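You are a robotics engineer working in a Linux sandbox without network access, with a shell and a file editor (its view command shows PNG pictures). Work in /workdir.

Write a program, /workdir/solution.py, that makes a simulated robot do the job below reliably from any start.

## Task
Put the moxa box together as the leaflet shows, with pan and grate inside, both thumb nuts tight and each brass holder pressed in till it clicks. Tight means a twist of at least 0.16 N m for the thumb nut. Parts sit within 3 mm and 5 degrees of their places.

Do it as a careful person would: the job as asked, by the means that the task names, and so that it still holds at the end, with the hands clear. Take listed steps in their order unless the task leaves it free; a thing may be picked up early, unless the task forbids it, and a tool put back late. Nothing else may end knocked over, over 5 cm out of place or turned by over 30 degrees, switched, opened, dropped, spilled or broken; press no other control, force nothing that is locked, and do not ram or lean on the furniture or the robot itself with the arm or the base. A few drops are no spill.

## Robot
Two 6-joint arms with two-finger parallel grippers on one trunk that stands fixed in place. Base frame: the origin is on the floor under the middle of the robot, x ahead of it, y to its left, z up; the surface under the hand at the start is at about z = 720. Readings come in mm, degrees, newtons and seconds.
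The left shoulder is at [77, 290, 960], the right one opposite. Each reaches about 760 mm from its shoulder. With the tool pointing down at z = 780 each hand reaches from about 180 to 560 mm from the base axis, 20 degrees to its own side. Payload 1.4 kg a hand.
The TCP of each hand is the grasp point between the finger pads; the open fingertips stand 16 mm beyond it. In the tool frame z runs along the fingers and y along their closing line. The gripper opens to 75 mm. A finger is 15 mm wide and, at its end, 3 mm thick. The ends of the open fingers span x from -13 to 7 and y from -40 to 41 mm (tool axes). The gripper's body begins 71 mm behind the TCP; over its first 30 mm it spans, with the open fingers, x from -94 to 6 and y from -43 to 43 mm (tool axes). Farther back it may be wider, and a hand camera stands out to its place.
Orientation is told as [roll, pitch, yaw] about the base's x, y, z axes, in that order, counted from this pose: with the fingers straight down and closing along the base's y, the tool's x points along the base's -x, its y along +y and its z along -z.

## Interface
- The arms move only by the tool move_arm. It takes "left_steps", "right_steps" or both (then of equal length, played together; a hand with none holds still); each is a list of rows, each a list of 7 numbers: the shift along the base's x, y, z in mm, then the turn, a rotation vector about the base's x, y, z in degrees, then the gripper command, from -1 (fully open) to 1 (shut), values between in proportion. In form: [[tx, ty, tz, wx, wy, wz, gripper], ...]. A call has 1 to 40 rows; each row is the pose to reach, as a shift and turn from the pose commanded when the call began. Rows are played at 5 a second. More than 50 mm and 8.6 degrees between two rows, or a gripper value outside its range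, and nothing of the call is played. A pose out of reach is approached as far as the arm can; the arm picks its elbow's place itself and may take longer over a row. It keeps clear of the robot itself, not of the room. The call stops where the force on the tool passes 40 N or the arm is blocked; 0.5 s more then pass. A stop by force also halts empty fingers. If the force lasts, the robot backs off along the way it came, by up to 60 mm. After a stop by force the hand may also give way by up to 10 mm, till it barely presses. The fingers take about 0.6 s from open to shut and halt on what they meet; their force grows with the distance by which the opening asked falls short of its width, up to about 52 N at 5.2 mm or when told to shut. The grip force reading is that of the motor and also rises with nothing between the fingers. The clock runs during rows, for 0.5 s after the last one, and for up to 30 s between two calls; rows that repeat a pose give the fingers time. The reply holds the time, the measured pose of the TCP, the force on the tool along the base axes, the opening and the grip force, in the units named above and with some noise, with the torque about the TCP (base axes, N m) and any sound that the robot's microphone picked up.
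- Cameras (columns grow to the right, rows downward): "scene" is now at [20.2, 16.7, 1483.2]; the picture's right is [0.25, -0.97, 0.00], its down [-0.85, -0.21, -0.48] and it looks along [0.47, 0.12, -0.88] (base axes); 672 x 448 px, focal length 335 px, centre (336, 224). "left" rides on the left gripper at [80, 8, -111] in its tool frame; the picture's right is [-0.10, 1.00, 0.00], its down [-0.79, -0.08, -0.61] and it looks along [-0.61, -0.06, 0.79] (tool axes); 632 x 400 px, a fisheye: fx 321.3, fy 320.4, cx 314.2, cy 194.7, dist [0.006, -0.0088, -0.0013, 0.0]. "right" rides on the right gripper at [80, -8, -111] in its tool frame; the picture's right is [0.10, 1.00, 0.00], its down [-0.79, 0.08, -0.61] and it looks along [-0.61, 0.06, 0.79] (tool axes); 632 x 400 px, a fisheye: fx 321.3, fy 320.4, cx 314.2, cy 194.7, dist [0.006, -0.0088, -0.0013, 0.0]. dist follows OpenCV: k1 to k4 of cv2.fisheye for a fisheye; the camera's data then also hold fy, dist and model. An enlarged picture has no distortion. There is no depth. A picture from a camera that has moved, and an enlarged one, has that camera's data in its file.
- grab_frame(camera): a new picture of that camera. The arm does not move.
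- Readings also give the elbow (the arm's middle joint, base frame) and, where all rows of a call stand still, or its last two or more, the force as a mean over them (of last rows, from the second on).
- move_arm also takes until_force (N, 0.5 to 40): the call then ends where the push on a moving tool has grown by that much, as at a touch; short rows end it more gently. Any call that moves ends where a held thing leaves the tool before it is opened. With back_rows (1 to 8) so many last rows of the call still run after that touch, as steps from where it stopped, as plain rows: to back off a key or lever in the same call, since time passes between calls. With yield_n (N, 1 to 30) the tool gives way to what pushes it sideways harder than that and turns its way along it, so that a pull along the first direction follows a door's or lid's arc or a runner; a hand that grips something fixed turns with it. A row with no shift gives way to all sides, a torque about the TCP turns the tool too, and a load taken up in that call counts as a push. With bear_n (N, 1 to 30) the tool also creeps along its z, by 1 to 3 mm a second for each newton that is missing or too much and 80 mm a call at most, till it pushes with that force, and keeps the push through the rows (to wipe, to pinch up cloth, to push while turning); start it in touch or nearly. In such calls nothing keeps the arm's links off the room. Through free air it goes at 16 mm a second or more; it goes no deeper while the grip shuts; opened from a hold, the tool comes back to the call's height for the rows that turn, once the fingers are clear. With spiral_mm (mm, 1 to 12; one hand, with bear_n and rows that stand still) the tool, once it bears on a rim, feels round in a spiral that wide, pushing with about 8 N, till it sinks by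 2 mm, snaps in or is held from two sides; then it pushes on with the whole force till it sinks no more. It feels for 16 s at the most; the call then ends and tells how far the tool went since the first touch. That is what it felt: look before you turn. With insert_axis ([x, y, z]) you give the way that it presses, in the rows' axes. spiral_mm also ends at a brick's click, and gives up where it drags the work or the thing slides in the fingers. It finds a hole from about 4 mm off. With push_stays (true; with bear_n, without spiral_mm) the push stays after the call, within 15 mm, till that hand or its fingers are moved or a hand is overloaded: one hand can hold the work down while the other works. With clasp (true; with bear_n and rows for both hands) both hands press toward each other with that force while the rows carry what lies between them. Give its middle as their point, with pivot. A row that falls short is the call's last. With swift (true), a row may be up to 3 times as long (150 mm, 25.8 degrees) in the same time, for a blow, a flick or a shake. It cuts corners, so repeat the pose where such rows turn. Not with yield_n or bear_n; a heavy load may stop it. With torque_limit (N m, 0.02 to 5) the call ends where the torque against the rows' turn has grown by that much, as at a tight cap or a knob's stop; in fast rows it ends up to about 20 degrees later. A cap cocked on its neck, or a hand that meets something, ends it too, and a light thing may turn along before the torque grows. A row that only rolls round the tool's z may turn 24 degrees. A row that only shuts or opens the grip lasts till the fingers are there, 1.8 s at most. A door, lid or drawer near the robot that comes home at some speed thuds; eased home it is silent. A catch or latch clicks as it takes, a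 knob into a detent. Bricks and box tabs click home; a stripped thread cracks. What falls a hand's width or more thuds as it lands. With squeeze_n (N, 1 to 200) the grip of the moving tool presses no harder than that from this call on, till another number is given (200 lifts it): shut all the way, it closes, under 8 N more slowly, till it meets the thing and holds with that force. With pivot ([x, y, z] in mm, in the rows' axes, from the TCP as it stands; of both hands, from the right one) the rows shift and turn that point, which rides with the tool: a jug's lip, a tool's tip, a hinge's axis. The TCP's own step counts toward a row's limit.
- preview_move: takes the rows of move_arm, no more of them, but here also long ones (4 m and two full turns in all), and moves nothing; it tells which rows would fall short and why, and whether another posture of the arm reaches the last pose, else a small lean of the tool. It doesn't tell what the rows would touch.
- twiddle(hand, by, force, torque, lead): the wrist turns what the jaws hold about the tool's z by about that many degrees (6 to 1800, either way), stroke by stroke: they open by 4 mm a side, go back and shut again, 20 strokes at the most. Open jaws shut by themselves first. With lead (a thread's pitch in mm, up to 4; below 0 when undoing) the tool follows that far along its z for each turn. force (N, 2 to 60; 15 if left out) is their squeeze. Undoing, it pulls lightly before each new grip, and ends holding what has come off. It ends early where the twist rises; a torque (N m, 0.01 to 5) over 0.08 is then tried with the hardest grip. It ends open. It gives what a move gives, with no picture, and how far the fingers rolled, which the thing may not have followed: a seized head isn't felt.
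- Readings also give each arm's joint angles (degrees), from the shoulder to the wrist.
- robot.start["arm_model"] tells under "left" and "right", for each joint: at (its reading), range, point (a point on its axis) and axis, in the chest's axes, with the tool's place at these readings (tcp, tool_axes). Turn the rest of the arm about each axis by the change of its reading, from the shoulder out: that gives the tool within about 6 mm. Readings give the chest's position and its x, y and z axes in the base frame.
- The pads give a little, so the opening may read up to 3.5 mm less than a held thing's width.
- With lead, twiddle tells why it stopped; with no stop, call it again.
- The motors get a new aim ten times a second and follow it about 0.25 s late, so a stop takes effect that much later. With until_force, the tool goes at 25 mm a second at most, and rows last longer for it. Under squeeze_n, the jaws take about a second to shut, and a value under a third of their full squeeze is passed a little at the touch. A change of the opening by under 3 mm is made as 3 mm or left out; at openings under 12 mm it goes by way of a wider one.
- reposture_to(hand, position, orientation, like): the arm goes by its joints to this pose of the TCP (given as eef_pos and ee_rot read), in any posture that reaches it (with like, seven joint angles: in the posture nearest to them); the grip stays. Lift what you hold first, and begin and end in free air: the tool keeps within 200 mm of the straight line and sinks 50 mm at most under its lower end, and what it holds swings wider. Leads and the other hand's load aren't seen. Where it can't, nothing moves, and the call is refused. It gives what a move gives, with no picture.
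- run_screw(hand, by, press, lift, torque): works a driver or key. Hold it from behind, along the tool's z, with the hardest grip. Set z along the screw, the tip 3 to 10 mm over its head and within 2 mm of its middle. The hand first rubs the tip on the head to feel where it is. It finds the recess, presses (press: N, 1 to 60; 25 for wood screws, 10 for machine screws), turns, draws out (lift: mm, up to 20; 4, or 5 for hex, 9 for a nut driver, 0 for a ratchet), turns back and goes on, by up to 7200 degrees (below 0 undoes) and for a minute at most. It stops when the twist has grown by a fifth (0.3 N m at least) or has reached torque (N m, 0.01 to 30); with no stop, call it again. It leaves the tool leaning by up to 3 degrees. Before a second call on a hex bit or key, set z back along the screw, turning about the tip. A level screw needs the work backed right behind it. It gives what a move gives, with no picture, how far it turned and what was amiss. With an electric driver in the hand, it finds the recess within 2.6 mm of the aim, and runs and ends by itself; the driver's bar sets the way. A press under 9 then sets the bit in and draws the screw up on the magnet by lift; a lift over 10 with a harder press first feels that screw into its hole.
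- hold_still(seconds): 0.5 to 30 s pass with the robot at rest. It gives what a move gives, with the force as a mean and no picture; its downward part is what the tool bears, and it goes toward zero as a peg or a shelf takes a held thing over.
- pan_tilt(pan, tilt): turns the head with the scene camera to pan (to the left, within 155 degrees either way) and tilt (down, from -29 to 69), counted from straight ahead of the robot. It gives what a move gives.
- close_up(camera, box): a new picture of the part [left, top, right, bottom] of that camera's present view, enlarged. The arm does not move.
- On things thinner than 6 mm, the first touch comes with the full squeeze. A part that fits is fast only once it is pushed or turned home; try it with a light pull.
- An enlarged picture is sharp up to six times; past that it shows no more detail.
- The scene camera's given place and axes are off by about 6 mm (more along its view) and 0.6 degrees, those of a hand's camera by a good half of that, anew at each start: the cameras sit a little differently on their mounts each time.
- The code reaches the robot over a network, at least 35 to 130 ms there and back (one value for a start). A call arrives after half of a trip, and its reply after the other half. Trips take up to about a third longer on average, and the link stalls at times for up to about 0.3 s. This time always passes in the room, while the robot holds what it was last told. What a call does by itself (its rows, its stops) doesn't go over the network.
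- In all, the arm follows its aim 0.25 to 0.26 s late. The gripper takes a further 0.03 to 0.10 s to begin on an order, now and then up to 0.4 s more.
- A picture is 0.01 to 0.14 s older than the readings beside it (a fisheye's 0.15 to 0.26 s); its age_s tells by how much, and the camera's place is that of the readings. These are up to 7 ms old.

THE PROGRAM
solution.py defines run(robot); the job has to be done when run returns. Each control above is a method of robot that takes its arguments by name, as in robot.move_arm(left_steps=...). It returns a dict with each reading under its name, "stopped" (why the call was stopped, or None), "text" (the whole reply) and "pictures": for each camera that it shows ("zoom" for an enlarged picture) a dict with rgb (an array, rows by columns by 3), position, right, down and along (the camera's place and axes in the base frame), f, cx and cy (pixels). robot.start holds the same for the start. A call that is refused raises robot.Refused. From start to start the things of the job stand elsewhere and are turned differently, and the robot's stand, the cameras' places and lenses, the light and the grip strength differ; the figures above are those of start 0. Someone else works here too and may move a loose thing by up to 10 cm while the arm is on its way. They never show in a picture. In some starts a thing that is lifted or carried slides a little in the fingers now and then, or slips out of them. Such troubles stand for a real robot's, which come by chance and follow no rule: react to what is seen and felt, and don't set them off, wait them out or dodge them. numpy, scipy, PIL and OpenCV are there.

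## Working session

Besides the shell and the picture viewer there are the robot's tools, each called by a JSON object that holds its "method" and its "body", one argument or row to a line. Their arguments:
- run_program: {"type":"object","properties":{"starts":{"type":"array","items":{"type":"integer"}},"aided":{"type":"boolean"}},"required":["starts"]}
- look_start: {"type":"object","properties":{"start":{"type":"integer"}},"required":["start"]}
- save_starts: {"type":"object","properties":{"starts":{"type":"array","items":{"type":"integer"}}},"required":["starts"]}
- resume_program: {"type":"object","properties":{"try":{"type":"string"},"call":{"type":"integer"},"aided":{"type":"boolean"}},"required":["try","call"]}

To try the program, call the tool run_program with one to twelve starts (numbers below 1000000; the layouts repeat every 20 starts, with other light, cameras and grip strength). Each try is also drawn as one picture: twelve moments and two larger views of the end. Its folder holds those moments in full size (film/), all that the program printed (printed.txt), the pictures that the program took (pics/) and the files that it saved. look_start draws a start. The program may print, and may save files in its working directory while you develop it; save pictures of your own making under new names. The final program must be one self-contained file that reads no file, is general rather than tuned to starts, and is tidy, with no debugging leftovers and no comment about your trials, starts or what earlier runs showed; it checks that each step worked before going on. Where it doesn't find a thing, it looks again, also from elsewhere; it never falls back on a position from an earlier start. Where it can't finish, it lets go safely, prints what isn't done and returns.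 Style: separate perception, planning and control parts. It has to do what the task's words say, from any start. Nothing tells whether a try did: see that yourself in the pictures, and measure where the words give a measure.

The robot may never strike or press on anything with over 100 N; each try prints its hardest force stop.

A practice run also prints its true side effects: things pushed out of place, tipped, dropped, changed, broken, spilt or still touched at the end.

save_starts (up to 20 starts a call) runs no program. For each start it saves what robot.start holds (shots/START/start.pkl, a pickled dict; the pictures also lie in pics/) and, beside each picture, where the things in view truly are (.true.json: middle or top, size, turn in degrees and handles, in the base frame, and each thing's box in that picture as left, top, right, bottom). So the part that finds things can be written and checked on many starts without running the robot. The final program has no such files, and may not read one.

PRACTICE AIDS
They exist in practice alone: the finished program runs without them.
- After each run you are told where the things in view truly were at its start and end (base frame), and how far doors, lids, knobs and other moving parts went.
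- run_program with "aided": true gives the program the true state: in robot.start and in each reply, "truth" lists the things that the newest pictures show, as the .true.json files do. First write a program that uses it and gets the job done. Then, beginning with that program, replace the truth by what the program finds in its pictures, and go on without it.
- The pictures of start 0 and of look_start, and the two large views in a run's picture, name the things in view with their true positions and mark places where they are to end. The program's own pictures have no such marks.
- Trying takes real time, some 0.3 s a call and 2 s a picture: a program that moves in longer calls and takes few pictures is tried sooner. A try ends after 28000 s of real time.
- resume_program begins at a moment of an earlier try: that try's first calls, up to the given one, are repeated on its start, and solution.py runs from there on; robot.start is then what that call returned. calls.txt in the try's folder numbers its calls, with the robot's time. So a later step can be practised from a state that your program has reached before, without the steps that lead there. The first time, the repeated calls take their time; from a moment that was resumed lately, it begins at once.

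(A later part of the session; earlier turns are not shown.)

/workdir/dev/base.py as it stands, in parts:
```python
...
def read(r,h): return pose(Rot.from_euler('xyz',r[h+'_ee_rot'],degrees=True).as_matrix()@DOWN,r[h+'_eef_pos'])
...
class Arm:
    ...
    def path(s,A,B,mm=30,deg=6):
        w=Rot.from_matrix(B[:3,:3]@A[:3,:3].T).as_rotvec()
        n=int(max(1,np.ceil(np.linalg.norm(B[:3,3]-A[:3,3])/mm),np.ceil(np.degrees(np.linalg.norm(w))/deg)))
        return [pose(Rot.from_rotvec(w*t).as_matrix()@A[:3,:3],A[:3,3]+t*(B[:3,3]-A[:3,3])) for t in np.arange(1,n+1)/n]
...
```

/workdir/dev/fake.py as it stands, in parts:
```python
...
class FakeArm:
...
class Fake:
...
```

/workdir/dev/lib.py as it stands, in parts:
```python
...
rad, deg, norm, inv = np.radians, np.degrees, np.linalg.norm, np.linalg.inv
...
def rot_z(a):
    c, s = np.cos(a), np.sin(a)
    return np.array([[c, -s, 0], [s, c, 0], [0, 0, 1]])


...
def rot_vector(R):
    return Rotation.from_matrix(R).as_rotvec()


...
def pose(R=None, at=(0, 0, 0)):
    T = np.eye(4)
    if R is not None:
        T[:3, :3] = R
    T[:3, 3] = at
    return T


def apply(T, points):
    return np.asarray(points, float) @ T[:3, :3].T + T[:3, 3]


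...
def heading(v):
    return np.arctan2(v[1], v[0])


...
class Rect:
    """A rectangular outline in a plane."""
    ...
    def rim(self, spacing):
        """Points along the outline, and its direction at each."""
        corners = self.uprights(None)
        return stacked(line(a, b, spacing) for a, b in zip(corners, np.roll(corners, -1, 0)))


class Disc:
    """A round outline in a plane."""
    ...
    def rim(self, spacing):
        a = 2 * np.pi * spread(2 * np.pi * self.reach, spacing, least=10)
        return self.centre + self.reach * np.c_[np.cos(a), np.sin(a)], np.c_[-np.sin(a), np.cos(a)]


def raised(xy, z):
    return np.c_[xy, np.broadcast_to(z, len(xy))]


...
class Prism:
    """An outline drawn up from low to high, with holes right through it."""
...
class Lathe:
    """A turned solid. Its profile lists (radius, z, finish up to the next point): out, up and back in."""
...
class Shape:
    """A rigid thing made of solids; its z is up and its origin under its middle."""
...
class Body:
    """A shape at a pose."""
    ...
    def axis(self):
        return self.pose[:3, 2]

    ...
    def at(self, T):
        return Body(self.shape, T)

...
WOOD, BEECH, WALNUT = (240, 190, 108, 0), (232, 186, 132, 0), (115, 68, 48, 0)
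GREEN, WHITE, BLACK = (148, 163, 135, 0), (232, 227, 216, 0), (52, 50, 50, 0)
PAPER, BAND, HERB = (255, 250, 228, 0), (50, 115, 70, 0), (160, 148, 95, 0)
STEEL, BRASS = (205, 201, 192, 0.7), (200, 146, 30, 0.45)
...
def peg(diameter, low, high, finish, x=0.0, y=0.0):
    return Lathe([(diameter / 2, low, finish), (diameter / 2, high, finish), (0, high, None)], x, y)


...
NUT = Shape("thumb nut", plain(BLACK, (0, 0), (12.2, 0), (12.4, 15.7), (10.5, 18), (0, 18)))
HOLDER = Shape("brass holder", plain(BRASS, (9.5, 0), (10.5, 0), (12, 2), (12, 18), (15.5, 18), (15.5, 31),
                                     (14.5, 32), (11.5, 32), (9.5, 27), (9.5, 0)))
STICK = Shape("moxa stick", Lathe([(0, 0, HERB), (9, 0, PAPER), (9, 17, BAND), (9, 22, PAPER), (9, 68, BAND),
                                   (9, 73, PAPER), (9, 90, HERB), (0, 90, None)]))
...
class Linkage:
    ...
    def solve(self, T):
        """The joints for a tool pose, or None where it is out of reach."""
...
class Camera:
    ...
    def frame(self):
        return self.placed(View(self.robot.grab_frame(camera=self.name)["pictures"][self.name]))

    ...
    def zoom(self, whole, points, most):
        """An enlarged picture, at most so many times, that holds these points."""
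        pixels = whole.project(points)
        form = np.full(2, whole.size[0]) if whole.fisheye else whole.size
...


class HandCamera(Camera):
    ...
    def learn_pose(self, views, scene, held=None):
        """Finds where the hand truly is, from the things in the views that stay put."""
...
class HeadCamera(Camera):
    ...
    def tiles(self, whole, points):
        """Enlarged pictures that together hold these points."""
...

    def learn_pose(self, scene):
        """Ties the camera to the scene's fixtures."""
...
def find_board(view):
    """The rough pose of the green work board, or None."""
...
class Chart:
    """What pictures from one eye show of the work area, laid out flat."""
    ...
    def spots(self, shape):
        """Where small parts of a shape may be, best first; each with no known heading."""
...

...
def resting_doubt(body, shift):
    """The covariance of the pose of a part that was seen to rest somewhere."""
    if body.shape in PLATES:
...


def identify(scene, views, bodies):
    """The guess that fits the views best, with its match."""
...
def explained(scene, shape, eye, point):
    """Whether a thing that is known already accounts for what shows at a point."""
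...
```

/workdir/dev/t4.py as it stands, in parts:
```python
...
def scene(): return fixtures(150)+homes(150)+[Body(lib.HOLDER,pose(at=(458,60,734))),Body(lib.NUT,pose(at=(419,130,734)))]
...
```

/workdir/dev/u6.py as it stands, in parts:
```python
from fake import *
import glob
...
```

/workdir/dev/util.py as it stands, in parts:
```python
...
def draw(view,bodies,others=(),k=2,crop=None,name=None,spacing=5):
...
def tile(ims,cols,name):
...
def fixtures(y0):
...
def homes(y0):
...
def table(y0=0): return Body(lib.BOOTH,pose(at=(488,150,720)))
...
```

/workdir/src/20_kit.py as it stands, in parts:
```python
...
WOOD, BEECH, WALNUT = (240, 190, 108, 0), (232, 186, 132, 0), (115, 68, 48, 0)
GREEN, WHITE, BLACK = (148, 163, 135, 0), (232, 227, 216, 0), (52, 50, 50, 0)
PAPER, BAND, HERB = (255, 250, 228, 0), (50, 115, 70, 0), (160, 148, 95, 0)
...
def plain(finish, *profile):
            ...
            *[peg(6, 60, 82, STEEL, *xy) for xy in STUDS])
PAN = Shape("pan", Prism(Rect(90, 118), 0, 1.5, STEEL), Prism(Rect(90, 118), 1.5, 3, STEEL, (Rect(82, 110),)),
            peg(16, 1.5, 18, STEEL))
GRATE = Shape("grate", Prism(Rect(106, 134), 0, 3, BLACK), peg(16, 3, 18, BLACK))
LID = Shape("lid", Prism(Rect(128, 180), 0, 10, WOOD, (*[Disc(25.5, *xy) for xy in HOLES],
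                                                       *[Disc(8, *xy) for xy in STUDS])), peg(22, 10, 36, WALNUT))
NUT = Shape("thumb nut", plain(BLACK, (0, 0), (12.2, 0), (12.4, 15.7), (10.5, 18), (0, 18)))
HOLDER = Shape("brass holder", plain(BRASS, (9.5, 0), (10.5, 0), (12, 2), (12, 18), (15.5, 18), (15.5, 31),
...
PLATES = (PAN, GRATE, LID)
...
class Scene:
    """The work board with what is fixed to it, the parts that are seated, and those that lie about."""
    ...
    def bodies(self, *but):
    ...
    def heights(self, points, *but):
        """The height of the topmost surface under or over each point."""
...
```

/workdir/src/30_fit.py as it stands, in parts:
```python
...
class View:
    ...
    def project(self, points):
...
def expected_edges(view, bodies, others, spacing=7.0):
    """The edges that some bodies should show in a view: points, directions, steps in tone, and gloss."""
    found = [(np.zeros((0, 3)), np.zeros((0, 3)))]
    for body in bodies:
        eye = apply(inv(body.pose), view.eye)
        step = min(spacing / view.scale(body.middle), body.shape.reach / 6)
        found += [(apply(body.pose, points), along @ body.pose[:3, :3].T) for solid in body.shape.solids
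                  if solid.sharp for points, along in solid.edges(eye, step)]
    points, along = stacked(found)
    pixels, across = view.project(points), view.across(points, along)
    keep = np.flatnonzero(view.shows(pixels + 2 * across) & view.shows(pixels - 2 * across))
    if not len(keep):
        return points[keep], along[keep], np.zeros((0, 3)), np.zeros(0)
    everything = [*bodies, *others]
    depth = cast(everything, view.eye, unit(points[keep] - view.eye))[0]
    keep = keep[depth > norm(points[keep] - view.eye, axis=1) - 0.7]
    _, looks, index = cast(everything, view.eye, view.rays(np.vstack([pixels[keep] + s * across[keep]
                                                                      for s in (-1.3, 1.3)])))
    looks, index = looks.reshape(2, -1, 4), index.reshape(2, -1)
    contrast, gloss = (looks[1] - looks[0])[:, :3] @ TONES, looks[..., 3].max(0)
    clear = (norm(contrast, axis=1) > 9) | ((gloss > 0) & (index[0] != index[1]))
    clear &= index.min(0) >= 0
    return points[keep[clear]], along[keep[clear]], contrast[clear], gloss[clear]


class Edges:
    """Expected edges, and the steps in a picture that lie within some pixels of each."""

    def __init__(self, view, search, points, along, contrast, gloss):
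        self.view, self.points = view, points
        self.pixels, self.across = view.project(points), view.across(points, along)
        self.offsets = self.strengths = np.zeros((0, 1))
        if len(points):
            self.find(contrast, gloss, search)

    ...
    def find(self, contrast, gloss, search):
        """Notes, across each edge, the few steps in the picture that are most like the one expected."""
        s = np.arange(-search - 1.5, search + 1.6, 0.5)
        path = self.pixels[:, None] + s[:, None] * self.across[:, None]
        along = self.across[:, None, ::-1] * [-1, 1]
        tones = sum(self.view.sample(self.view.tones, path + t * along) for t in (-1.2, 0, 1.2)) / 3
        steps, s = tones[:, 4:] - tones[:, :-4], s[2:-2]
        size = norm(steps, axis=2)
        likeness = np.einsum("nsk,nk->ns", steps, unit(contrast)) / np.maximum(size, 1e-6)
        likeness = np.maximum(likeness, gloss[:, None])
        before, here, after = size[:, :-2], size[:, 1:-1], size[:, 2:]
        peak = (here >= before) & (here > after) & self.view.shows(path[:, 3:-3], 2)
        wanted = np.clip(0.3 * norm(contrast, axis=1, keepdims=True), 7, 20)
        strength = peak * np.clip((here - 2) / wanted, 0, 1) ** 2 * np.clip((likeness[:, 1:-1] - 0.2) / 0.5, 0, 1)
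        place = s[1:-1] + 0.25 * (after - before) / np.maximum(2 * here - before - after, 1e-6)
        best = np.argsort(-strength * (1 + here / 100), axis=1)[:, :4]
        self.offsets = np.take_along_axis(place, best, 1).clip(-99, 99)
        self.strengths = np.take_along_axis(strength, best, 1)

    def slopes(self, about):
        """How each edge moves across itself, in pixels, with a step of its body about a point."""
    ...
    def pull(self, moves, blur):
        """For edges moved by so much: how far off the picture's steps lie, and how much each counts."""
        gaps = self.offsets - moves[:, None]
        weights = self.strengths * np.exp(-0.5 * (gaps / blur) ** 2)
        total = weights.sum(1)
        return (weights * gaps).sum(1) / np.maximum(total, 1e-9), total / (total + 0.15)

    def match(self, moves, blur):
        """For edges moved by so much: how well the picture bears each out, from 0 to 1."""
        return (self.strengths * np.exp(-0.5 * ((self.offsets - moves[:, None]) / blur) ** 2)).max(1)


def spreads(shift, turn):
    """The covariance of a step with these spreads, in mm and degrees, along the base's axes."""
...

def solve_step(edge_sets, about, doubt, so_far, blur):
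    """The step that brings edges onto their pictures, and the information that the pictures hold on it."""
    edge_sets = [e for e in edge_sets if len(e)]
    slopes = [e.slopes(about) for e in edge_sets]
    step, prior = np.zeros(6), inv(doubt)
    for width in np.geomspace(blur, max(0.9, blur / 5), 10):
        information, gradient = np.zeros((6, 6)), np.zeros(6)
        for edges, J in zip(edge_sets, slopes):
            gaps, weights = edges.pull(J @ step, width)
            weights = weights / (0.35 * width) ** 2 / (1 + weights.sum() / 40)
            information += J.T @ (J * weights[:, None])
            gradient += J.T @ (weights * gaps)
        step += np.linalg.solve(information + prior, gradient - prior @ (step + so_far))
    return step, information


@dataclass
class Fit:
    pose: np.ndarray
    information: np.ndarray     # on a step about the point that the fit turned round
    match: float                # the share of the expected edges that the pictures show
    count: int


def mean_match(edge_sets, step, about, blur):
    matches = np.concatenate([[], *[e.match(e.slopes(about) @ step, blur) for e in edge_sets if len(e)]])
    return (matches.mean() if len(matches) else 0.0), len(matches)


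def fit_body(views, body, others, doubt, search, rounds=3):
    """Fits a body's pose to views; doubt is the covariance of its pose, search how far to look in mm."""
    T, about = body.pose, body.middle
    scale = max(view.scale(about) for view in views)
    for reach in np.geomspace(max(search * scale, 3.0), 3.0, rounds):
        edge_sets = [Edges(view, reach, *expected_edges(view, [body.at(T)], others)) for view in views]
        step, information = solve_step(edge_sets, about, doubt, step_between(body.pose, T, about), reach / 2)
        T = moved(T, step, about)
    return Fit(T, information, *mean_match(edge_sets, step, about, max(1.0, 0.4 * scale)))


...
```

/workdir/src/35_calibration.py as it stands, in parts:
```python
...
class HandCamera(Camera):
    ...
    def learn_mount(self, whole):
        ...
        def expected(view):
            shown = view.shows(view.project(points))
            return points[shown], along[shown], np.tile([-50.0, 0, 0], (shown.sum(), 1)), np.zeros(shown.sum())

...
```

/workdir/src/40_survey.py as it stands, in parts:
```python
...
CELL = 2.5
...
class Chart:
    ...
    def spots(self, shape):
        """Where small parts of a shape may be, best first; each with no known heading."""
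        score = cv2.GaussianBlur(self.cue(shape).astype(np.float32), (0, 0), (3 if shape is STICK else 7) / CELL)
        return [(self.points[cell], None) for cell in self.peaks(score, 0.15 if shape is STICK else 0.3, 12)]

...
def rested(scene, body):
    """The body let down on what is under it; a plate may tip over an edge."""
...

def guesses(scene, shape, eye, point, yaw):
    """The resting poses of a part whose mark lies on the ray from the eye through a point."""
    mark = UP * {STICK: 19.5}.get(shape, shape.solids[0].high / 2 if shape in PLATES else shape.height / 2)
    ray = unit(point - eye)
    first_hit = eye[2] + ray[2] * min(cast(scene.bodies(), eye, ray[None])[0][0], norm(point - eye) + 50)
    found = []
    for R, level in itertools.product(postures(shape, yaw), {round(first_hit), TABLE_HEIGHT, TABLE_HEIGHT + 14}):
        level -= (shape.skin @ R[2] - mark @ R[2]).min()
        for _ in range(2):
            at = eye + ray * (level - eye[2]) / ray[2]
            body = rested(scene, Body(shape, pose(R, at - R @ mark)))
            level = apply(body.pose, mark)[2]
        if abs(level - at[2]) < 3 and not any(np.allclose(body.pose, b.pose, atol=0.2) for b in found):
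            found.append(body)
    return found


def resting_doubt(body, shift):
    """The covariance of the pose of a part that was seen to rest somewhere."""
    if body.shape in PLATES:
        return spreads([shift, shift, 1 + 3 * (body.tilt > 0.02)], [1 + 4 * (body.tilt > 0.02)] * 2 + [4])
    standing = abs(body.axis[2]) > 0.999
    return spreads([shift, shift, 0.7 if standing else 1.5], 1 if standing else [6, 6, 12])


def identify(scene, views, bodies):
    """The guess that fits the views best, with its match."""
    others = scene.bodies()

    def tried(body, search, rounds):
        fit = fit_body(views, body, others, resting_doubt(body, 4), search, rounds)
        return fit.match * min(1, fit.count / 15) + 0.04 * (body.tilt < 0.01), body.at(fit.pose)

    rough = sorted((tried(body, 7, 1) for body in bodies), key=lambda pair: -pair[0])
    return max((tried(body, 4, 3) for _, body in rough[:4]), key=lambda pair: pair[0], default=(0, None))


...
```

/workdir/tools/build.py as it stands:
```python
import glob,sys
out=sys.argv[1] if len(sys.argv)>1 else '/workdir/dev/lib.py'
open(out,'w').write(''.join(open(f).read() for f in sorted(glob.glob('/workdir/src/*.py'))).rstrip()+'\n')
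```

```bash
cd /workdir && cat > dev/u7.py <<'E'
from fake import *
ims=[]
for s in (0,12,6):
    lg=pickle.load(open(f'runs/009_start{s}/log.pkl','rb'));R=Fake(lg);arms=[FakeArm(s,lg['parked']) for s in('left','right')]
    head=HeadCamera(R,arms);sc=Scene(find_board(head.frame()));head.learn_pose(sc);whole=head.frame()
    ch=Chart(head.tiles(whole,apply(sc.pose,list(itertools.product(*WORK_AREA.T,[0])))),sc)
    r,g,b=np.moveaxis(ch.rgb+6,-1,0)
    for m in (ch.rgb[:,:,::-1].clip(0,255),np.repeat(((r-b)/r).clip(0,1)[...,None]*255,3,2),np.repeat(ch.cue(NUT)[...,None]*255,3,2)): ims.append(np.rot90(m.astype(np.uint8))[:,::-1])
    W=pose(at=(488,lg['y0'],720))@inv(sc.pose)
    print([apply(W,p).round().tolist() for p,_ in ch.spots(HOLDER)])
tile(ims,3,'v/a.png')
E
python3 dev/u7.py
```

```text
[[613.0, -47.0, 736.0], [476.0, 62.0, 736.0], [353.0, -332.0, 736.0], [290.0, -15.0, 736.0], [656.0, 217.0, 736.0], [656.0, 105.0, 736.0], [628.0, 202.0, 736.0], [628.0, 110.0, 736.0], [548.0, 405.0, 736.0]]
[[603.0, -172.0, 736.0], [298.0, -265.0, 736.0], [656.0, 218.0, 736.0], [300.0, -135.0, 736.0], [656.0, 105.0, 736.0], [323.0, 17.0, 736.0], [628.0, 202.0, 736.0], [628.0, 107.0, 736.0], [548.0, 405.0, 736.0], [518.0, 112.0, 736.0]]
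[[343.0, -230.0, 736.0], [300.0, -162.0, 736.0], [656.0, 218.0, 736.0], [363.0, 25.0, 736.0], [656.0, 105.0, 736.0], [325.0, -332.0, 736.0], [628.0, 203.0, 736.0], [628.0, 108.0, 736.0], [548.0, 405.0, 736.0], [518.0, 105.0, 736.0], [516.0, 158.0, 736.0]]
```

View /workdir/v/a.png

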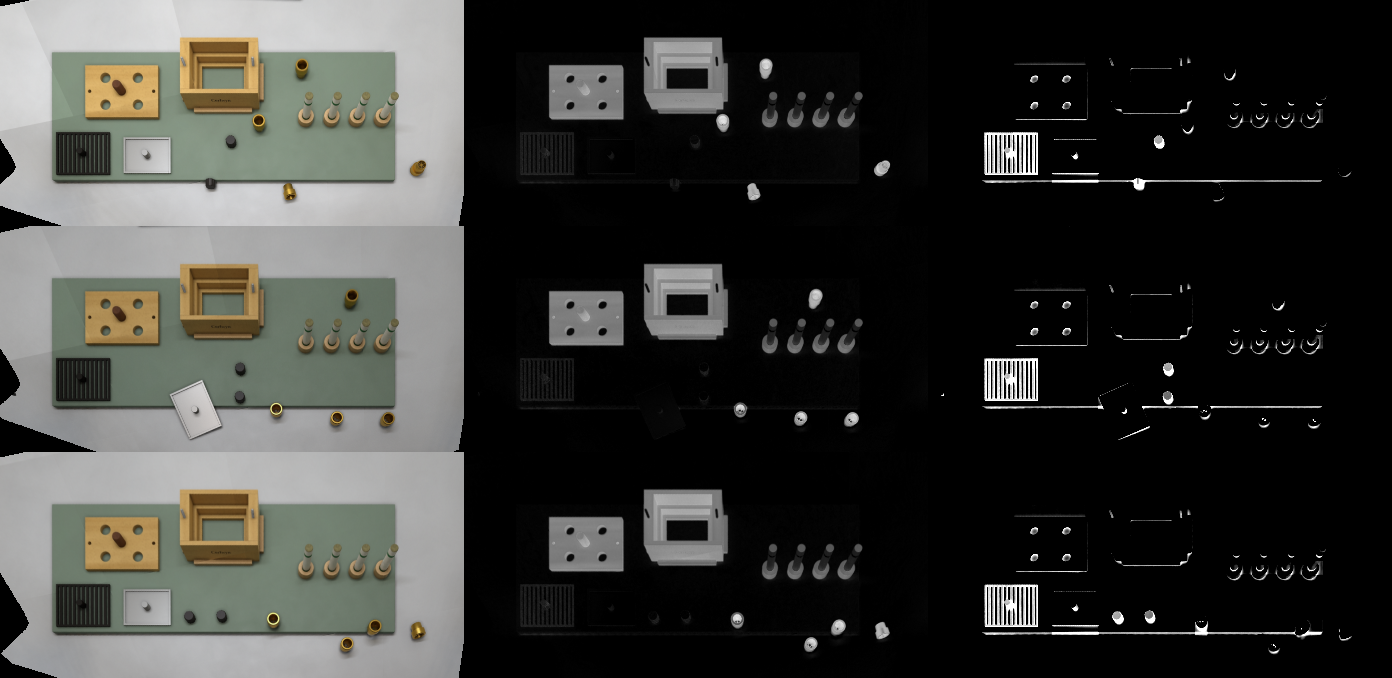

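```bash
cd /workdir && cat > dev/u8.py <<'E'
from util import *
V={o[0]:o for o in pickle.load(open('dev/views6.pkl','rb'))}
fx=fixtures(150);tb=table();hm=homes(150);env=fx+[tb];ims=[]
for ids,b in (([4,5],hm[1]),([6,7],hm[2])):
    for i in ids:
        v=V[i][4];F=fit_body([v],b,env,spreads(3,2),3);print(b.shape.name,F.pose[:3,3],deg(rot_vector(F.pose[:3,:3])),F.match)
        c=v.project(b.skin);c=c[np.argmin(c.sum(1)) if i%2==0 else np.argmin(c[:,1]-c[:,0])]
        x,y=(int(np.clip(c[0]-(15 if i%2==0 else 135),0,480)),int(max(c[1]-20,0)))
        ims.append(draw(v,[b.at(F.pose)],env,k=4,crop=(x,y,x+150,y+110),spacing=12))
tile(ims,2,'v/a.png')
E
python3 dev/u8.py
```

```text
pan [388.73 340.32 733.36] [0.18 0.14 0.04] 0.7776441383986329
pan [389.08 340.31 734.28] [-0.07  0.33 -0.07] 0.6574088422261883
grate [393.79 500.8  734.79] [ 0.14 -0.12 -0.09] 0.8111279523343528
grate [392.82 500.64 734.89] [-0.01  0.3  -0.12] 0.9366131105096438
```

View /workdir/v/a.png

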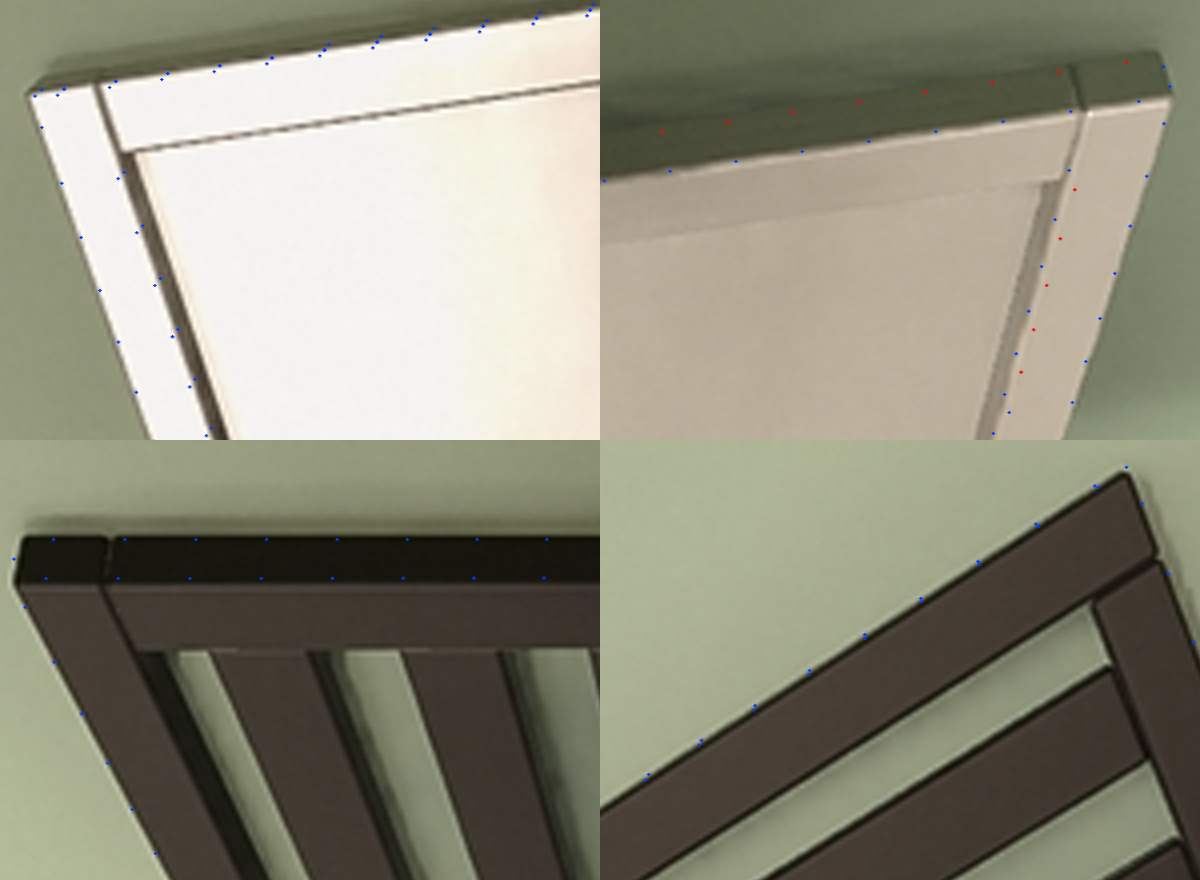

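```bash
cd /workdir && cat > dev/u9.py <<'E'
from util import *
V={o[0]:o for o in pickle.load(open('dev/views6.pkl','rb'))}
fx=fixtures(150);tb=table();hm=homes(150);env=fx+[tb]
def pan(a=90,b=118,t=4,f=2,w=5,k=16,h=18): return Shape('p',Prism(Rect(a,b),0,f,STEEL,sharp=False),Prism(Rect(a,b),0,t,STEEL,(Rect(a-2*w,b-2*w),)),peg(k,f,h,STEEL))
def grate(a=106,b=134,t=4,k=16,h=18): return Shape('g',Prism(Rect(a,b),0,t,BLACK),peg(k,t,h,BLACK))
def lid(a=128,b=180,t=10,hx=33,hy=40,hd=25.5,sy=79,sd=8,k=22,h=36): return Shape('l',Prism(Rect(a,b),0,t,WOOD,(*[Disc(hd,i*hx,j*hy) for i in(-1,1) for j in (-1,1)],Disc(sd,0,sy),Disc(sd,0,-sy))),peg(k,t,h,WALNUT))
def stick(d=18,b0=17,b1=22,c0=68,c1=73): return Shape('s',Lathe([(0,0,HERB),(d/2,0,PAPER),(d/2,b0,BAND),(d/2,b1,PAPER),(d/2,c0,BAND),(d/2,c1,PAPER),(d/2,90,HERB),(0,90,None)]))
import inspect
for mk,T,ids in ((pan,hm[1].pose,[4,5]),(grate,hm[2].pose,[6,7]),(lid,hm[0].pose,[8,9]),(stick,None,[25,26])):
    P={k:v.default for k,v in inspect.signature(mk).parameters.items()}
    vs=[V[i][4] for i in ids];Ts=[T if T is not None else min(hm[3:],key=lambda b:norm(v.project(b.middle)-316)).pose for v in vs]
    def ev(P,keep=False):
        sh=mk(**P);m=0
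        for j,v in enumerate(vs):
            F=fit_body([v],Body(sh,Ts[j]),env,spreads(.7,.5),3 if keep else 1,3 if keep else 2);e=Edges(v,3,*expected_edges(v,[Body(sh,F.pose)],env));m+=e.match(np.zeros(len(e)),.6).mean()/len(vs)
            if keep: Ts[j]=F.pose
        return m
    for rnd in range(2):
        ev(P,True)
        for k in P:
            c=[P[k]+d for d in np.array([-1,-.5,0,.5,1])/(rnd+1)];s=[ev({**P,k:x}) for x in c];P[k]=c[int(np.argmax(s))]
    print(mk.__name__,{k:float(v) for k,v in P.items()},round(max(s),2),[T[:3,3] for T in Ts])
E
python3 dev/u9.py
```

```text
pan {'a': 89.5, 'b': 119.25, 't': 4.0, 'f': 1.75, 'w': 4.75, 'k': 16.0, 'h': 19.0} 0.82 [array([388.34, 340.22, 732.41]), array([389.62, 340.27, 733.07])]
grate {'a': 106.25, 'b': 134.75, 't': 4.5, 'k': 16.0, 'h': 18.0} 0.89 [array([394.47, 500.88, 732.42]), array([392.83, 500.79, 732.47])]
lid {'a': 128.0, 'b': 180.0, 't': 11.0, 'hx': 33.0, 'hy': 40.0, 'hd': 25.25, 'sy': 79.0, 'sd': 8.25, 'k': 21.75, 'h': 36.25} 0.83 [array([543.09, 400.2 , 733.16]), array([542.96, 400.53, 733.25])]
stick {'d': 17.75, 'b0': 17.5, 'b1': 22.0, 'c0': 68.0, 'c1': 73.0} 0.61 [array([474.98, -56.45, 735.59]), array([ 471.99, -118.15,  736.21])]
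```

```bash
cd /workdir && python3 - <<'E'
import re
def sub(f,*pairs):
    s=open(f).read()
    for a,b in zip(pairs[::2],pairs[1::2]):
        assert s.count(a)==1,(f,a,s.count(a));s=s.replace(a,b)
    open(f,'w').write(s)
open('tools/ed.py','w').write('''def sub(f,*pairs):
    f='/workdir/'+f;s=open(f).read()
    for a,b in zip(pairs[::2],pairs[1::2]):
        assert s.count(a)==1,(f,a,s.count(a));s=s.replace(a,b)
    open(f,'w').write(s)
def cut(f,start,end,new):
    f='/workdir/'+f;s=open(f).read();assert s.count(start)==1,(start,s.count(start));a=s.index(start);b=s.index(end,a+1) if end else len(s)
    open(f,'w').write(s[:a]+new+s[b:])
''')
sub('src/20_kit.py','''PAN = Shape("pan", Prism(Rect(90, 118), 0, 1.5, STEEL), Prism(Rect(90, 118), 1.5, 3, STEEL, (Rect(82, 110),)),
            peg(16, 1.5, 18, STEEL))
GRATE = Shape("grate", Prism(Rect(106, 134), 0, 3, BLACK), peg(16, 3, 18, BLACK))''','''PAN = Shape("pan", Prism(Rect(90, 118), 0, 4, STEEL, (Rect(80, 108),)), Prism(Rect(80, 108), 0, 2, STEEL),
            peg(16, 2, 18, STEEL))
GRATE = Shape("grate", Prism(Rect(106, 134), 0, 4, BLACK), peg(16, 4, 18, BLACK))''')
sub('src/30_fit.py','points, directions, steps in tone, and gloss."""','points, directions, steps in tone, gloss, trust."""',
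'np.zeros((0, 3)), np.zeros(0)\n    every','np.zeros((0, 3)), np.zeros(0), np.zeros(0)\n    every',
'''    return points[keep[clear]], along[keep[clear]], contrast[clear], gloss[clear]''','''    trust = np.where((looks[..., 3].min(0) > 0) & (index[0] == index[1]), 0.2, 1.0)
    return points[keep[clear]], along[keep[clear]], contrast[clear], gloss[clear], trust[clear]''',
'''contrast, gloss):
        self.view, self.points = view, points''','''contrast, gloss=0.0, trust=1.0):
        self.view, self.points, self.trust = view, points, trust * np.ones(len(points))''',
'np.maximum(likeness, gloss[:, None])','np.maximum(likeness, np.reshape(gloss, (-1, 1)))',
'total / (total + 0.15)','self.trust * total / (total + 0.15)',
'''    matches = np.concatenate([[], *[e.match(e.slopes(about) @ step, blur) for e in edge_sets if len(e)]])
    return (matches.mean() if len(matches) else 0.0), len(matches)''','''    count = sum(e.trust.sum() for e in edge_sets)
    return sum(e.trust @ e.match(e.slopes(about) @ step, blur) for e in edge_sets if len(e)) / max(count, 1), count''','    count: int','    count: float')
sub('src/35_calibration.py',', np.zeros(shown.sum())','')
sub('src/40_survey.py','''        return spreads([shift, shift, 1 + 3 * (body.tilt > 0.02)], [1 + 4 * (body.tilt > 0.02)] * 2 + [4])
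    standing = abs(body.axis[2]) > 0.999
    return spreads([shift, shift, 0.7 if standing else 1.5], 1 if standing else [6, 6, 12])''','''        return spreads([shift, shift, 0.3], [0.3 + (body.tilt > 0.03)] * 2 + [4])
    standing = abs(body.axis[2]) > 0.995
    return spreads([shift, shift, 0.3 if standing else 0.8], 0.5 if standing else [4, 4, 12])''',
'''        return fit.match * min(1, fit.count / 15) + 0.04 * (body.tilt < 0.01), body.at(fit.pose)
''','''        return fit.match * min(1, fit.count / 15) + 0.06 * (body.tilt < 0.1), body.at(fit.pose)
''',
'''        if abs(level - at[2]) < 3 and not any(np.allclose(body.pose, b.pose, atol=0.2) for b in found):
            found.append(body)
''','''        propped = not 0.5 < body.tilt < 1 or np.ptp(scene.heights(body.middle + raised(Disc(40).rim(9)[0], 0))) > 5
        if abs(level - at[2]) < 3 and propped and not any(np.allclose(body.pose, b.pose, atol=0.2) for b in found):
            found.append(body)
''',
'''    return max((tried(body, 4, 3) for _, body in rough[:4]), key=lambda pair: pair[0], default=(0, None))''','''    return max((tried(rested(scene, levelled(body)), 4, 3) for _, body in rough[:4]), key=lambda pair: pair[0])''',
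'def guesses(','''def levelled(body):
    """A plate laid flat, with its heading kept; other parts stay as they are."""
    return body.at(pose(rot_z(heading(body.pose[:, 0])), body.pose[:3, 3])) if body.shape in PLATES else body


def guesses(''')
E
python3 tools/build.py; python3 dev/u6.py
```

```text
009_start0/ | True | [ 3.7 -4.2  0. ] | 0.8 5.4 1.7s | 27 | 11 | 10 | brass holder [591.0, -44.0, 750.0] t0: [-291.6   30.   -17.2] t82 h-165 | brass holder [458.0, 60.0, 750.0] t0: [-158.6  -74.   -17.2] t82 h-165 | brass holder [358.0, -338.0, 736.0] t180: [-58.6 324.   -3.2] t82 h-165
009_start1/ | True | [-10.6  -0.1   0. ] | 0.8 6.6 1.8s | 29 | 11 | 12 | brass holder [297.0, 36.0, 734.0] t81: [339.2  64.7  23.1] t86 h-4 | brass holder [575.0, 27.0, 750.0] t0: [61.2 73.7  7.1] t86 h-4 | brass holder [575.0, -164.0, 750.0] t0: [ 61.2 264.7   7.1] t86 h-4
009_start11 | True | [-8.1  2.4  0. ] | 0.4 4.8 1.5s | 24 | 11 | 9 | MISSING brass holder | MISSING brass holder | MISSING brass holder | MISSING brass holder
009_start12 | True | [-19.7  -4.5   0. ] | 0.4 5.5 1.5s | 25 | 11 | 10 | brass holder [293.0, -131.0, 736.0] t0: [342.9 345.4  20.9] t87 h8 | brass holder [314.0, 18.0, 736.0] t0: [321.9 196.4  20.9] t87 h8 | brass holder [581.0, -164.0, 750.0] t0: [ 54.9 378.4   6.9] t87 h8 | brass holder [291.0, -257.0, 736.0] t0: [344.9 471.4  20.9] t87 h8
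009_start13 | True | [-13.1  -0.2   0. ] | 0.8 5.0 1.4s | 26 | 11 | 9 | MISSING brass holder | MISSING brass holder | MISSING brass holder | MISSING brass holder
009_start14 | True | [-12.1  -4.5   0. ] | 0.4 4.6 1.2s | 22 | 9 | 9 | MISSING brass holder | MISSING brass holder | MISSING brass holder | MISSING brass holder
009_start17 | True | [-5.7  2.5  0. ] | 0.4 6.3 2.2s | 26 | 10 | 12 | brass holder [391.0, -175.0, 750.0] t0: [-102.8   12.9  -17. ] t82 h178 | brass holder [427.0, -67.0, 750.0] t0: [-138.8  -95.1  -17. ] t82 h178 | brass holder [336.0, -358.0, 750.0] t0: [-47.8 195.9 -17. ] t82 h178
009_start18 | True | [  6.  -16.6   0. ] | 0.4 5.9 0.3s | 24 | 5 | 13 | brass holder [265.0, -238.0, 736.0] t180: [ 85.1 -99.9  -2.3] t65 h134 | brass holder [557.0, -140.0, 750.0] t0: [ 80.2 241.7   6.5] t85 h3 | brass holder [349.0, -337.0, 736.0] t180: [ 1.1 -0.9 -2.3] t65 h134
009_start2/ | True | [1.9 3.9 0. ] | 0.4 6.4 1.5s | 25 | 9 | 11 | thumb nut [365.0, 227.0, 743.0] t0: [-2.1 -1.2  1.7] t79 h-146 | thumb nut [314.0, 210.0, 734.0] t40: [48.9 15.8 10.7] t79 h-146 | brass holder [333.0, 46.0, 750.0] t0: [303.8 115.2   6.5] t84 h11 | brass holder [473.0, 39.0, 750.0] t0: [163.8 122.2   6.5] t84 h11 | brass holder [308.0, 128.0, 736.0] t0: [328.8  33.2  20.5] t84 h11 | brass holder [301.0, -229.0, 736.0] t0: [335.8 390.2  20.5] t84 h11
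009_start3/ | True | [2.6 2.2 0. ] | 0.4 4.8 1.3s | 22 | 9 | 9 | MISSING brass holder | MISSING brass holder | MISSING brass holder | MISSING brass holder
009_start4/ | True | [-7.3 -7.8  0. ] | 0.4 5.0 1.6s | 24 | 11 | 9 | MISSING brass holder | MISSING brass holder | MISSING brass holder | MISSING brass holder
009_start6/ | True | [ 8.6 11.8  0. ] | 0.4 6.3 2.0s | 25 | 8 | 12 | brass holder [347.0, 25.0, 750.0] t0: [289.3  83.8   7. ] t84 h11 | brass holder [330.0, -220.0, 750.0] t0: [   2.7 -116.5  -17.3] t82 h-167 | brass holder [293.0, -156.0, 736.0] t0: [  39.7 -180.5   -3.3] t82 h-167
```

```bash
cd /workdir && cat > dev/u10.py <<'E'
from fake import *
ims=[]
for s,shape,n in ((0,HOLDER,4),(2,NUT,2),(18,NUT,2)):
    lg=pickle.load(open(f'runs/009_start{s}/log.pkl','rb'));R=Fake(lg);arms=[FakeArm(s,lg['parked']) for s in('left','right')]
    head=HeadCamera(R,arms);sc=Scene(find_board(head.frame()));head.learn_pose(sc);whole=head.frame()
    W=pose(at=(488,lg['y0'],720))@inv(sc.pose);sc.loose=[b.at(inv(W)@b.pose) for b in homes(lg['y0'])]
    ch=Chart(head.tiles(whole,apply(sc.pose,list(itertools.product(*WORK_AREA.T,[0])))),sc)
    for p,_ in [q for q in ch.spots(shape) if not explained(sc,shape,ch.eye,q[0])][:n]:
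        B=guesses(sc,shape,ch.eye,p,None);v=head.zoom(whole,B[0].skin,6)
        S=[(fit_body([v],b,sc.bodies(),resting_doubt(b,4),7,1),b) for b in B];S.sort(key=lambda s:-s[0].match)
        print(apply(W,p).round(),len(B),[(round(deg(b.tilt)),round(float(f.match),2),int(f.count)) for f,b in S if b.tilt<.1 or b.tilt>3 or f is S[0][0]])
        m,b=identify(sc,[v],B);print('   ',m,deg(b.tilt),apply(W,b.middle))
        c=v.project(b.middle);ims.append(draw(v,[b],sc.bodies(),k=3,crop=(c[0]-55,c[1]-55,c[0]+55,c[1]+55)))
tile(ims,4,'v/a.png')
E
python3 dev/u10.py
```

```text
[613. -47. 736.] 16 [(180, 0.38, 69), (0, 0.08, 66)]
    0.35694066412578146 49.01688479565591 [597.18 -44.62 753.44]
[476.  62. 736.] 16 [(180, 0.34, 77), (0, 0.13, 73)]
    0.24591407161629075 179.21949414548124 [462.23  60.77 750.04]
[ 353. -332.  736.] 16 [(0, 0.33, 68), (180, 0.17, 74)]
    0.36556851832279585 1.7624075445475402 [ 354.37 -335.02  735.98]
[290. -15. 736.] 16 [(81, 0.2, 96), (180, 0.16, 89), (0, 0.14, 89)]
    0.8482717219788516 81.6543729589302 [299.43 -13.99 732.81]
[313. 208. 736.] 21 [(45, 0.38, 50), (0, 0.25, 45)]
    0.40607891151883485 76.10581149501772 [315.76 209.62 733.73]
[360. 225. 736.] 13 [(90, 0.34, 47), (0, 0.14, 50)]
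    0.6559410494419174 78.94820104973908 [362.92 225.85 744.72]
[398. 195. 736.] 13 [(0, 0.61, 48)]
    0.945652803945787 1.0671754763942778 [399.61 194.16 743.09]
[330. 115. 736.] 21 [(45, 0.2, 49), (0, 0.11, 46)]
    0.7748442008634089 0.6797410711718573 [336.63 117.05 742.96]
```

View /workdir/v/a.png

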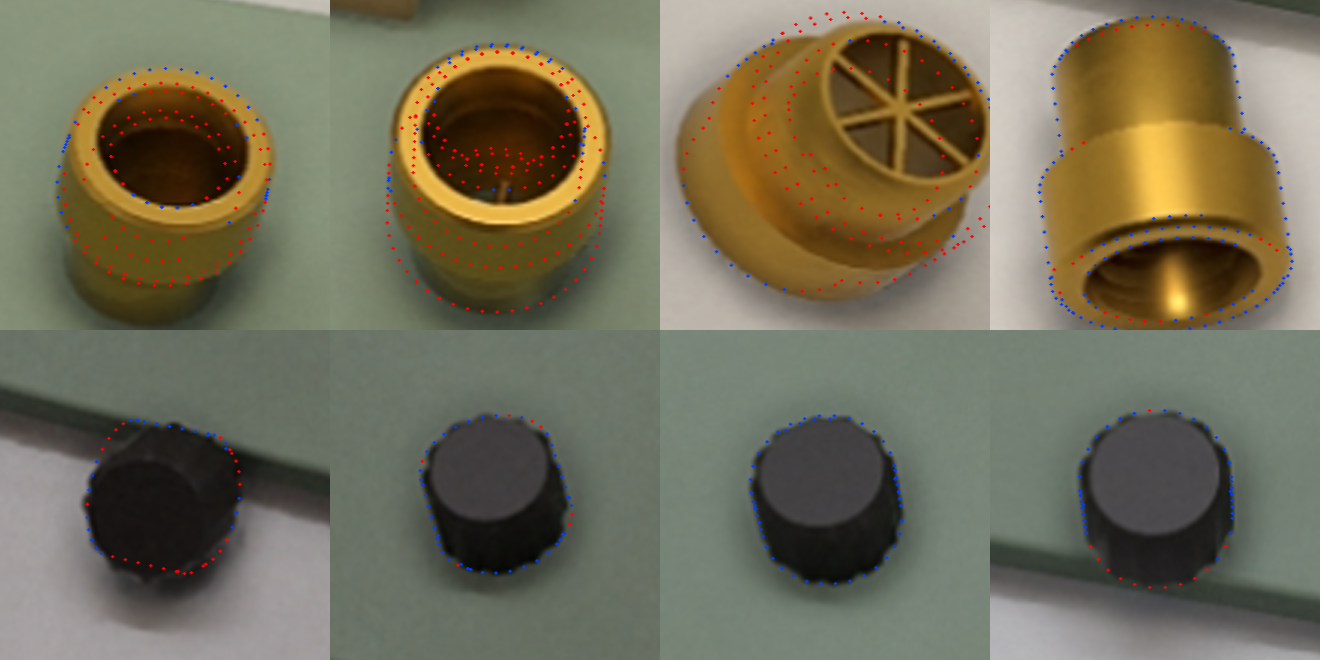

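```bash
cd /workdir && python3 - <<'E'
import sys;sys.path.insert(0,'tools');from ed import *
cut('src/30_fit.py','def solve_step','@dataclass\nclass Fit','''def first_step(edge_sets, slopes, doubt, so_far, reach):
    """The best of a grid of steps along the two directions in which doubt moves the edges most."""
    root = np.linalg.cholesky(doubt)
    _, sizes, ways = np.linalg.svd(np.vstack(slopes) @ root, full_matrices=False)
    ways = (root @ ways[:2].T) / sizes[:2] * np.sqrt(sum(map(len, slopes)) / 2)
    ticks = np.linspace(-reach, reach, 2 * min(int(reach / 1.5), 10) + 1)
    steps = ways @ np.reshape(np.meshgrid(ticks, ticks), (2, -1))
    blur = max(1.3, reach / 10)
    score = sum(e.trust @ e.match(J @ steps, blur) for e, J in zip(edge_sets, slopes))
    whole = steps + so_far[:, None]
    score = score / sum(e.trust.sum() for e in edge_sets) - 0.008 * (whole * np.linalg.solve(doubt, whole)).sum(0)
    return steps[:, score.argmax()]


def solve_step(edge_sets, about, doubt, so_far, reach):
    """The step that brings edges onto their pictures, and the information that the pictures hold on it."""
    edge_sets = [e for e in edge_sets if len(e)]
    slopes = [e.slopes(about) for e in edge_sets]
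    step, prior = np.zeros(6), inv(doubt)
    if reach > 4 and sum(map(len, slopes)) > 6:
        step = first_step(edge_sets, slopes, doubt, so_far, reach)
    for width in np.geomspace(max(1.5, reach / 4), max(0.9, reach / 12), 10):
        information, gradient = np.zeros((6, 6)), np.zeros(6)
        for edges, J in zip(edge_sets, slopes):
            gaps, weights = edges.pull(J @ step, width)
            weights = weights / (0.35 * width) ** 2 / (1 + weights.sum() / 40)
            information += J.T @ (J * weights[:, None])
            gradient += J.T @ (weights * gaps)
        step += np.linalg.solve(information + prior, gradient - prior @ (step + so_far))
    return step, information


''')
sub('src/30_fit.py','about), reach / 2)\n        T =','about), reach)\n        T =','about), reach / 2)\n        for view','about), reach)\n        for view',
'''        return (self.strengths * np.exp(-0.5 * ((self.offsets - moves[:, None]) / blur) ** 2)).max(1)''',
'''        gaps = (self.offsets.T.astype(np.float32) - moves.T[..., None, :].astype(np.float32)) / blur
        return (self.strengths.T * np.exp(-0.5 * gaps ** 2)).max(-2).T''',
'axis=1)[:, :4]','axis=1)[:, :5]','.clip(-99, 99)','.clip(-999, 999)')
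sub('src/20_kit.py','NUT = Shape("thumb nut", plain(BLACK, (0, 0), (12.2, 0), (12.4, 15.7), (10.5, 18), (0, 18)))','NUT = Shape("thumb nut", Lathe([(0, 0, BLACK), (12.2, 0, FLUTED), (12.4, 15.7, FLUTED), (10.5, 18, BLACK),\n                                (0, 18, None)]))',
'GREEN, WHITE, BLACK = (148, 163, 135, 0), (232, 227, 216, 0), (52, 50, 50, 0)','GREEN, WHITE, BLACK, FLUTED = (148, 163, 135, 0), (232, 227, 216, 0), (60, 57, 57, 0), (34, 33, 33, 0)')
E
python3 tools/build.py; python3 dev/u6.py
```

```text
009_start0/ | True | [ 3.7 -4.2  0. ] | 1.2 7.1 2.4s | 28 | 10 | 12 | brass holder [591.0, -44.0, 750.0] t0: [ 45.1 151.3   7.2] t86 h3 | brass holder [458.0, 60.0, 750.0] t0: [-158.5  -74.   -17.3] t82 h-165 | brass holder [358.0, -338.0, 736.0] t180: [-58.5 324.   -3.3] t82 h-165
009_start1/ | True | [-10.6  -0.1   0. ] | 1.2 7.3 2.2s | 28 | 11 | 12 | brass holder [297.0, 36.0, 734.0] t81: [339.3  64.7  22.9] t85 h9 | brass holder [575.0, 27.0, 750.0] t0: [61.3 73.7  6.9] t85 h9 | brass holder [575.0, -164.0, 750.0] t0: [ 61.3 264.7   6.9] t85 h9
009_start11 | True | [-8.1  2.4  0. ] | 0.6 5.4 1.9s | 24 | 11 | 9 | MISSING brass holder | MISSING brass holder | MISSING brass holder | MISSING brass holder
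009_start12 | True | [-19.7  -4.5   0. ] | 0.6 6.0 1.9s | 25 | 11 | 10 | brass holder [293.0, -131.0, 736.0] t0: [342.9 345.5  20.9] t87 h8 | brass holder [314.0, 18.0, 736.0] t0: [321.9 196.5  20.9] t87 h8 | brass holder [581.0, -164.0, 750.0] t0: [ 54.9 378.5   6.9] t87 h8 | brass holder [291.0, -257.0, 736.0] t0: [344.9 471.5  20.9] t87 h8
009_start13 | True | [-13.1  -0.2   0. ] | 1.3 5.6 2.0s | 26 | 11 | 9 | MISSING brass holder | MISSING brass holder | MISSING brass holder | MISSING brass holder
009_start14 | True | [-12.1  -4.5   0. ] | 0.6 6.9 1.9s | 25 | 9 | 12 | brass holder [411.0, -138.0, 750.0] t0: [-115.6  -57.6  -14.3] t59 h141 | brass holder [417.0, 52.0, 750.0] t0: [219.4 104.1   7.3] t85 h6 | brass holder [382.0, -59.0, 750.0] t0: [ -86.6 -136.6  -14.3] t59 h141 | brass holder [289.0, -190.0, 736.0] t0: [ 6.4 -5.6 -0.3] t59 h141
009_start17 | True | [-5.7  2.5  0. ] | 0.5 5.6 1.9s | 24 | 11 | 9 | MISSING brass holder | MISSING brass holder | MISSING brass holder | MISSING brass holder
009_start18 | True | [  6.  -16.6   0. ] | 0.6 6.7 1.6s | 24 | 9 | 12 | thumb nut [337.0, 117.0, 743.0] t0: [-2.1 -0.5  3.7] t0 h-21 | brass holder [265.0, -238.0, 736.0] t180: [-22.  165.8  -2.4] t81 h-43 | brass holder [557.0, -140.0, 750.0] t0: [ 80.2 241.8   6.4] t85 h5 | brass holder [349.0, -337.0, 736.0] t180: [-106.   264.8   -2.4] t81 h-43
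009_start2/ | True | [1.9 3.9 0. ] | 0.5 6.9 1.8s | 25 | 9 | 11 | thumb nut [365.0, 227.0, 743.0] t0: [-0.7 -0.2  1.4] t103 h35 | thumb nut [314.0, 210.0, 734.0] t40: [50.3 16.8 10.4] t103 h35 | brass holder [333.0, 46.0, 750.0] t0: [303.8 113.4   6.6] t86 h6 | brass holder [473.0, 39.0, 750.0] t0: [163.8 120.4   6.6] t86 h6 | brass holder [308.0, 128.0, 736.0] t0: [328.8  31.4  20.6] t86 h6 | brass holder [301.0, -229.0, 736.0] t0: [335.8 388.4  20.6] t86 h6
009_start3/ | True | [2.6 2.2 0. ] | 0.5 5.3 1.7s | 22 | 9 | 9 | MISSING brass holder | MISSING brass holder | MISSING brass holder | MISSING brass holder
009_start4/ | True | [-7.3 -7.8  0. ] | 0.7 5.8 2.4s | 24 | 11 | 9 | MISSING brass holder | MISSING brass holder | MISSING brass holder | MISSING brass holder
009_start6/ | True | [ 8.6 11.8  0. ] | 0.6 6.9 2.3s | 25 | 8 | 12 | brass holder [347.0, 25.0, 750.0] t0: [289.2  89.2   7. ] t83 h15 | brass holder [330.0, -220.0, 750.0] t0: [   2.7 -116.5  -17.3] t82 h-167 | brass holder [293.0, -156.0, 736.0] t0: [  39.7 -180.5   -3.3] t82 h-167
```

```bash
cd /workdir && python3 - <<'E'
import sys;sys.path.insert(0,'tools');from ed import *
sub('src/40_survey.py','(3 if shape is STICK else 7) / CELL','{STICK: 3, NUT: 8, HOLDER: 11}[shape] / CELL',
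'''    def tried(body, search, rounds):
        fit = fit_body(views, body, others, resting_doubt(body, 4), search, rounds)''','''    def tried(body, search, rounds):
        fit = fit_body(views, body, others, resting_doubt(body, 0.7 * search), search, rounds)''','tried(body, 7, 1)','tried(body, 9, 2)','levelled(body)), 4, 3)','levelled(body)), 3, 2)')
E
python3 tools/build.py; python3 dev/u6.py | cut -c1-420
```

```text
009_start0/ | True | [ 3.7 -4.2  0. ] | 1.3 6.7 0.4s | 28 | 7 | 13
009_start1/ | True | [-10.6  -0.1   0. ] | 1.2 6.4 0.4s | 26 | 7 | 13 | brass holder [297.0, 36.0, 734.0] t81: [278.4  -8.9  15.9] t0 h-103 | brass holder [343.0, -309.0, 734.0] t81: [232.3 144.8  16. ] t0 h18
009_start11 | True | [-8.1  2.4  0. ] | 0.5 5.8 0.5s | 24 | 7 | 13
009_start12 | True | [-19.7  -4.5   0. ] | 0.7 6.1 0.4s | 24 | 7 | 13 | brass holder [293.0, -131.0, 736.0] t0: [  -2.3 -126.1   -0.1] t0 h-163 | brass holder [314.0, 18.0, 736.0] t0: [ -23.3 -275.1   -0.1] t0 h-163
009_start13 | True | [-13.1  -0.2   0. ] | 1.2 6.4 0.4s | 27 | 7 | 13 | brass holder [357.0, -310.0, 734.0] t81: [-52.2  99.8   1.6] t0 h-177
009_start14 | True | [-12.1  -4.5   0. ] | 0.5 6.0 0.3s | 23 | 5 | 13
009_start17 | True | [-5.7  2.5  0. ] | 0.5 6.4 0.5s | 25 | 7 | 13 | brass holder [288.0, -162.0, 734.0] t81: [102.8 -13.3  15.9] t0 h103
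009_start18 | True | [  6.  -16.6   0. ] | 0.6 6.2 0.3s | 22 | 5 | 13 | brass holder [244.0, -72.0, 734.0] t81: [ 105.1 -264.7    1.9] t179 h-48 | brass holder [265.0, -238.0, 736.0] t180: [ 84.1 -98.7  -0.1] t179 h-48
009_start2/ | True | [1.9 3.9 0. ] | 0.6 6.7 0.3s | 23 | 5 | 13 | thumb nut [314.0, 210.0, 734.0] t40: [50.8 17.1  9. ] t0 h147 | brass holder [333.0, 46.0, 750.0] t0: [139.8  -7.1  -0. ] t1 h38 | brass holder [308.0, 128.0, 736.0] t0: [164.8 -89.1  14. ] t1 h38
009_start3/ | True | [2.6 2.2 0. ] | 0.5 6.0 0.3s | 22 | 5 | 13 | brass holder [385.0, 8.0, 750.0] t0: [108.1 -21.9  -0.2] t0 h15 | brass holder [364.0, 98.0, 750.0] t0: [ 129.1 -111.9   -0.2] t0 h15
009_start4/ | True | [-7.3 -7.8  0. ] | 0.7 7.1 0.4s | 25 | 7 | 13 | brass holder [261.0, -279.0, 736.0] t180: [116.5  -0.1  14. ] t1 h-21 | brass holder [534.0, -243.0, 750.0] t0: [-156.5  -36.1    0. ] t1 h-21
009_start6/ | True | [ 8.6 11.8  0. ] | 0.6 6.2 0.3s | 23 | 5 | 13 | brass holder [347.0, 25.0, 750.0] t0: [ -17.4 -245.1   -0.2] t0 h162 | brass holder [293.0, -156.0, 736.0] t0: [ 36.6 -64.1  13.8] t0 h162
```

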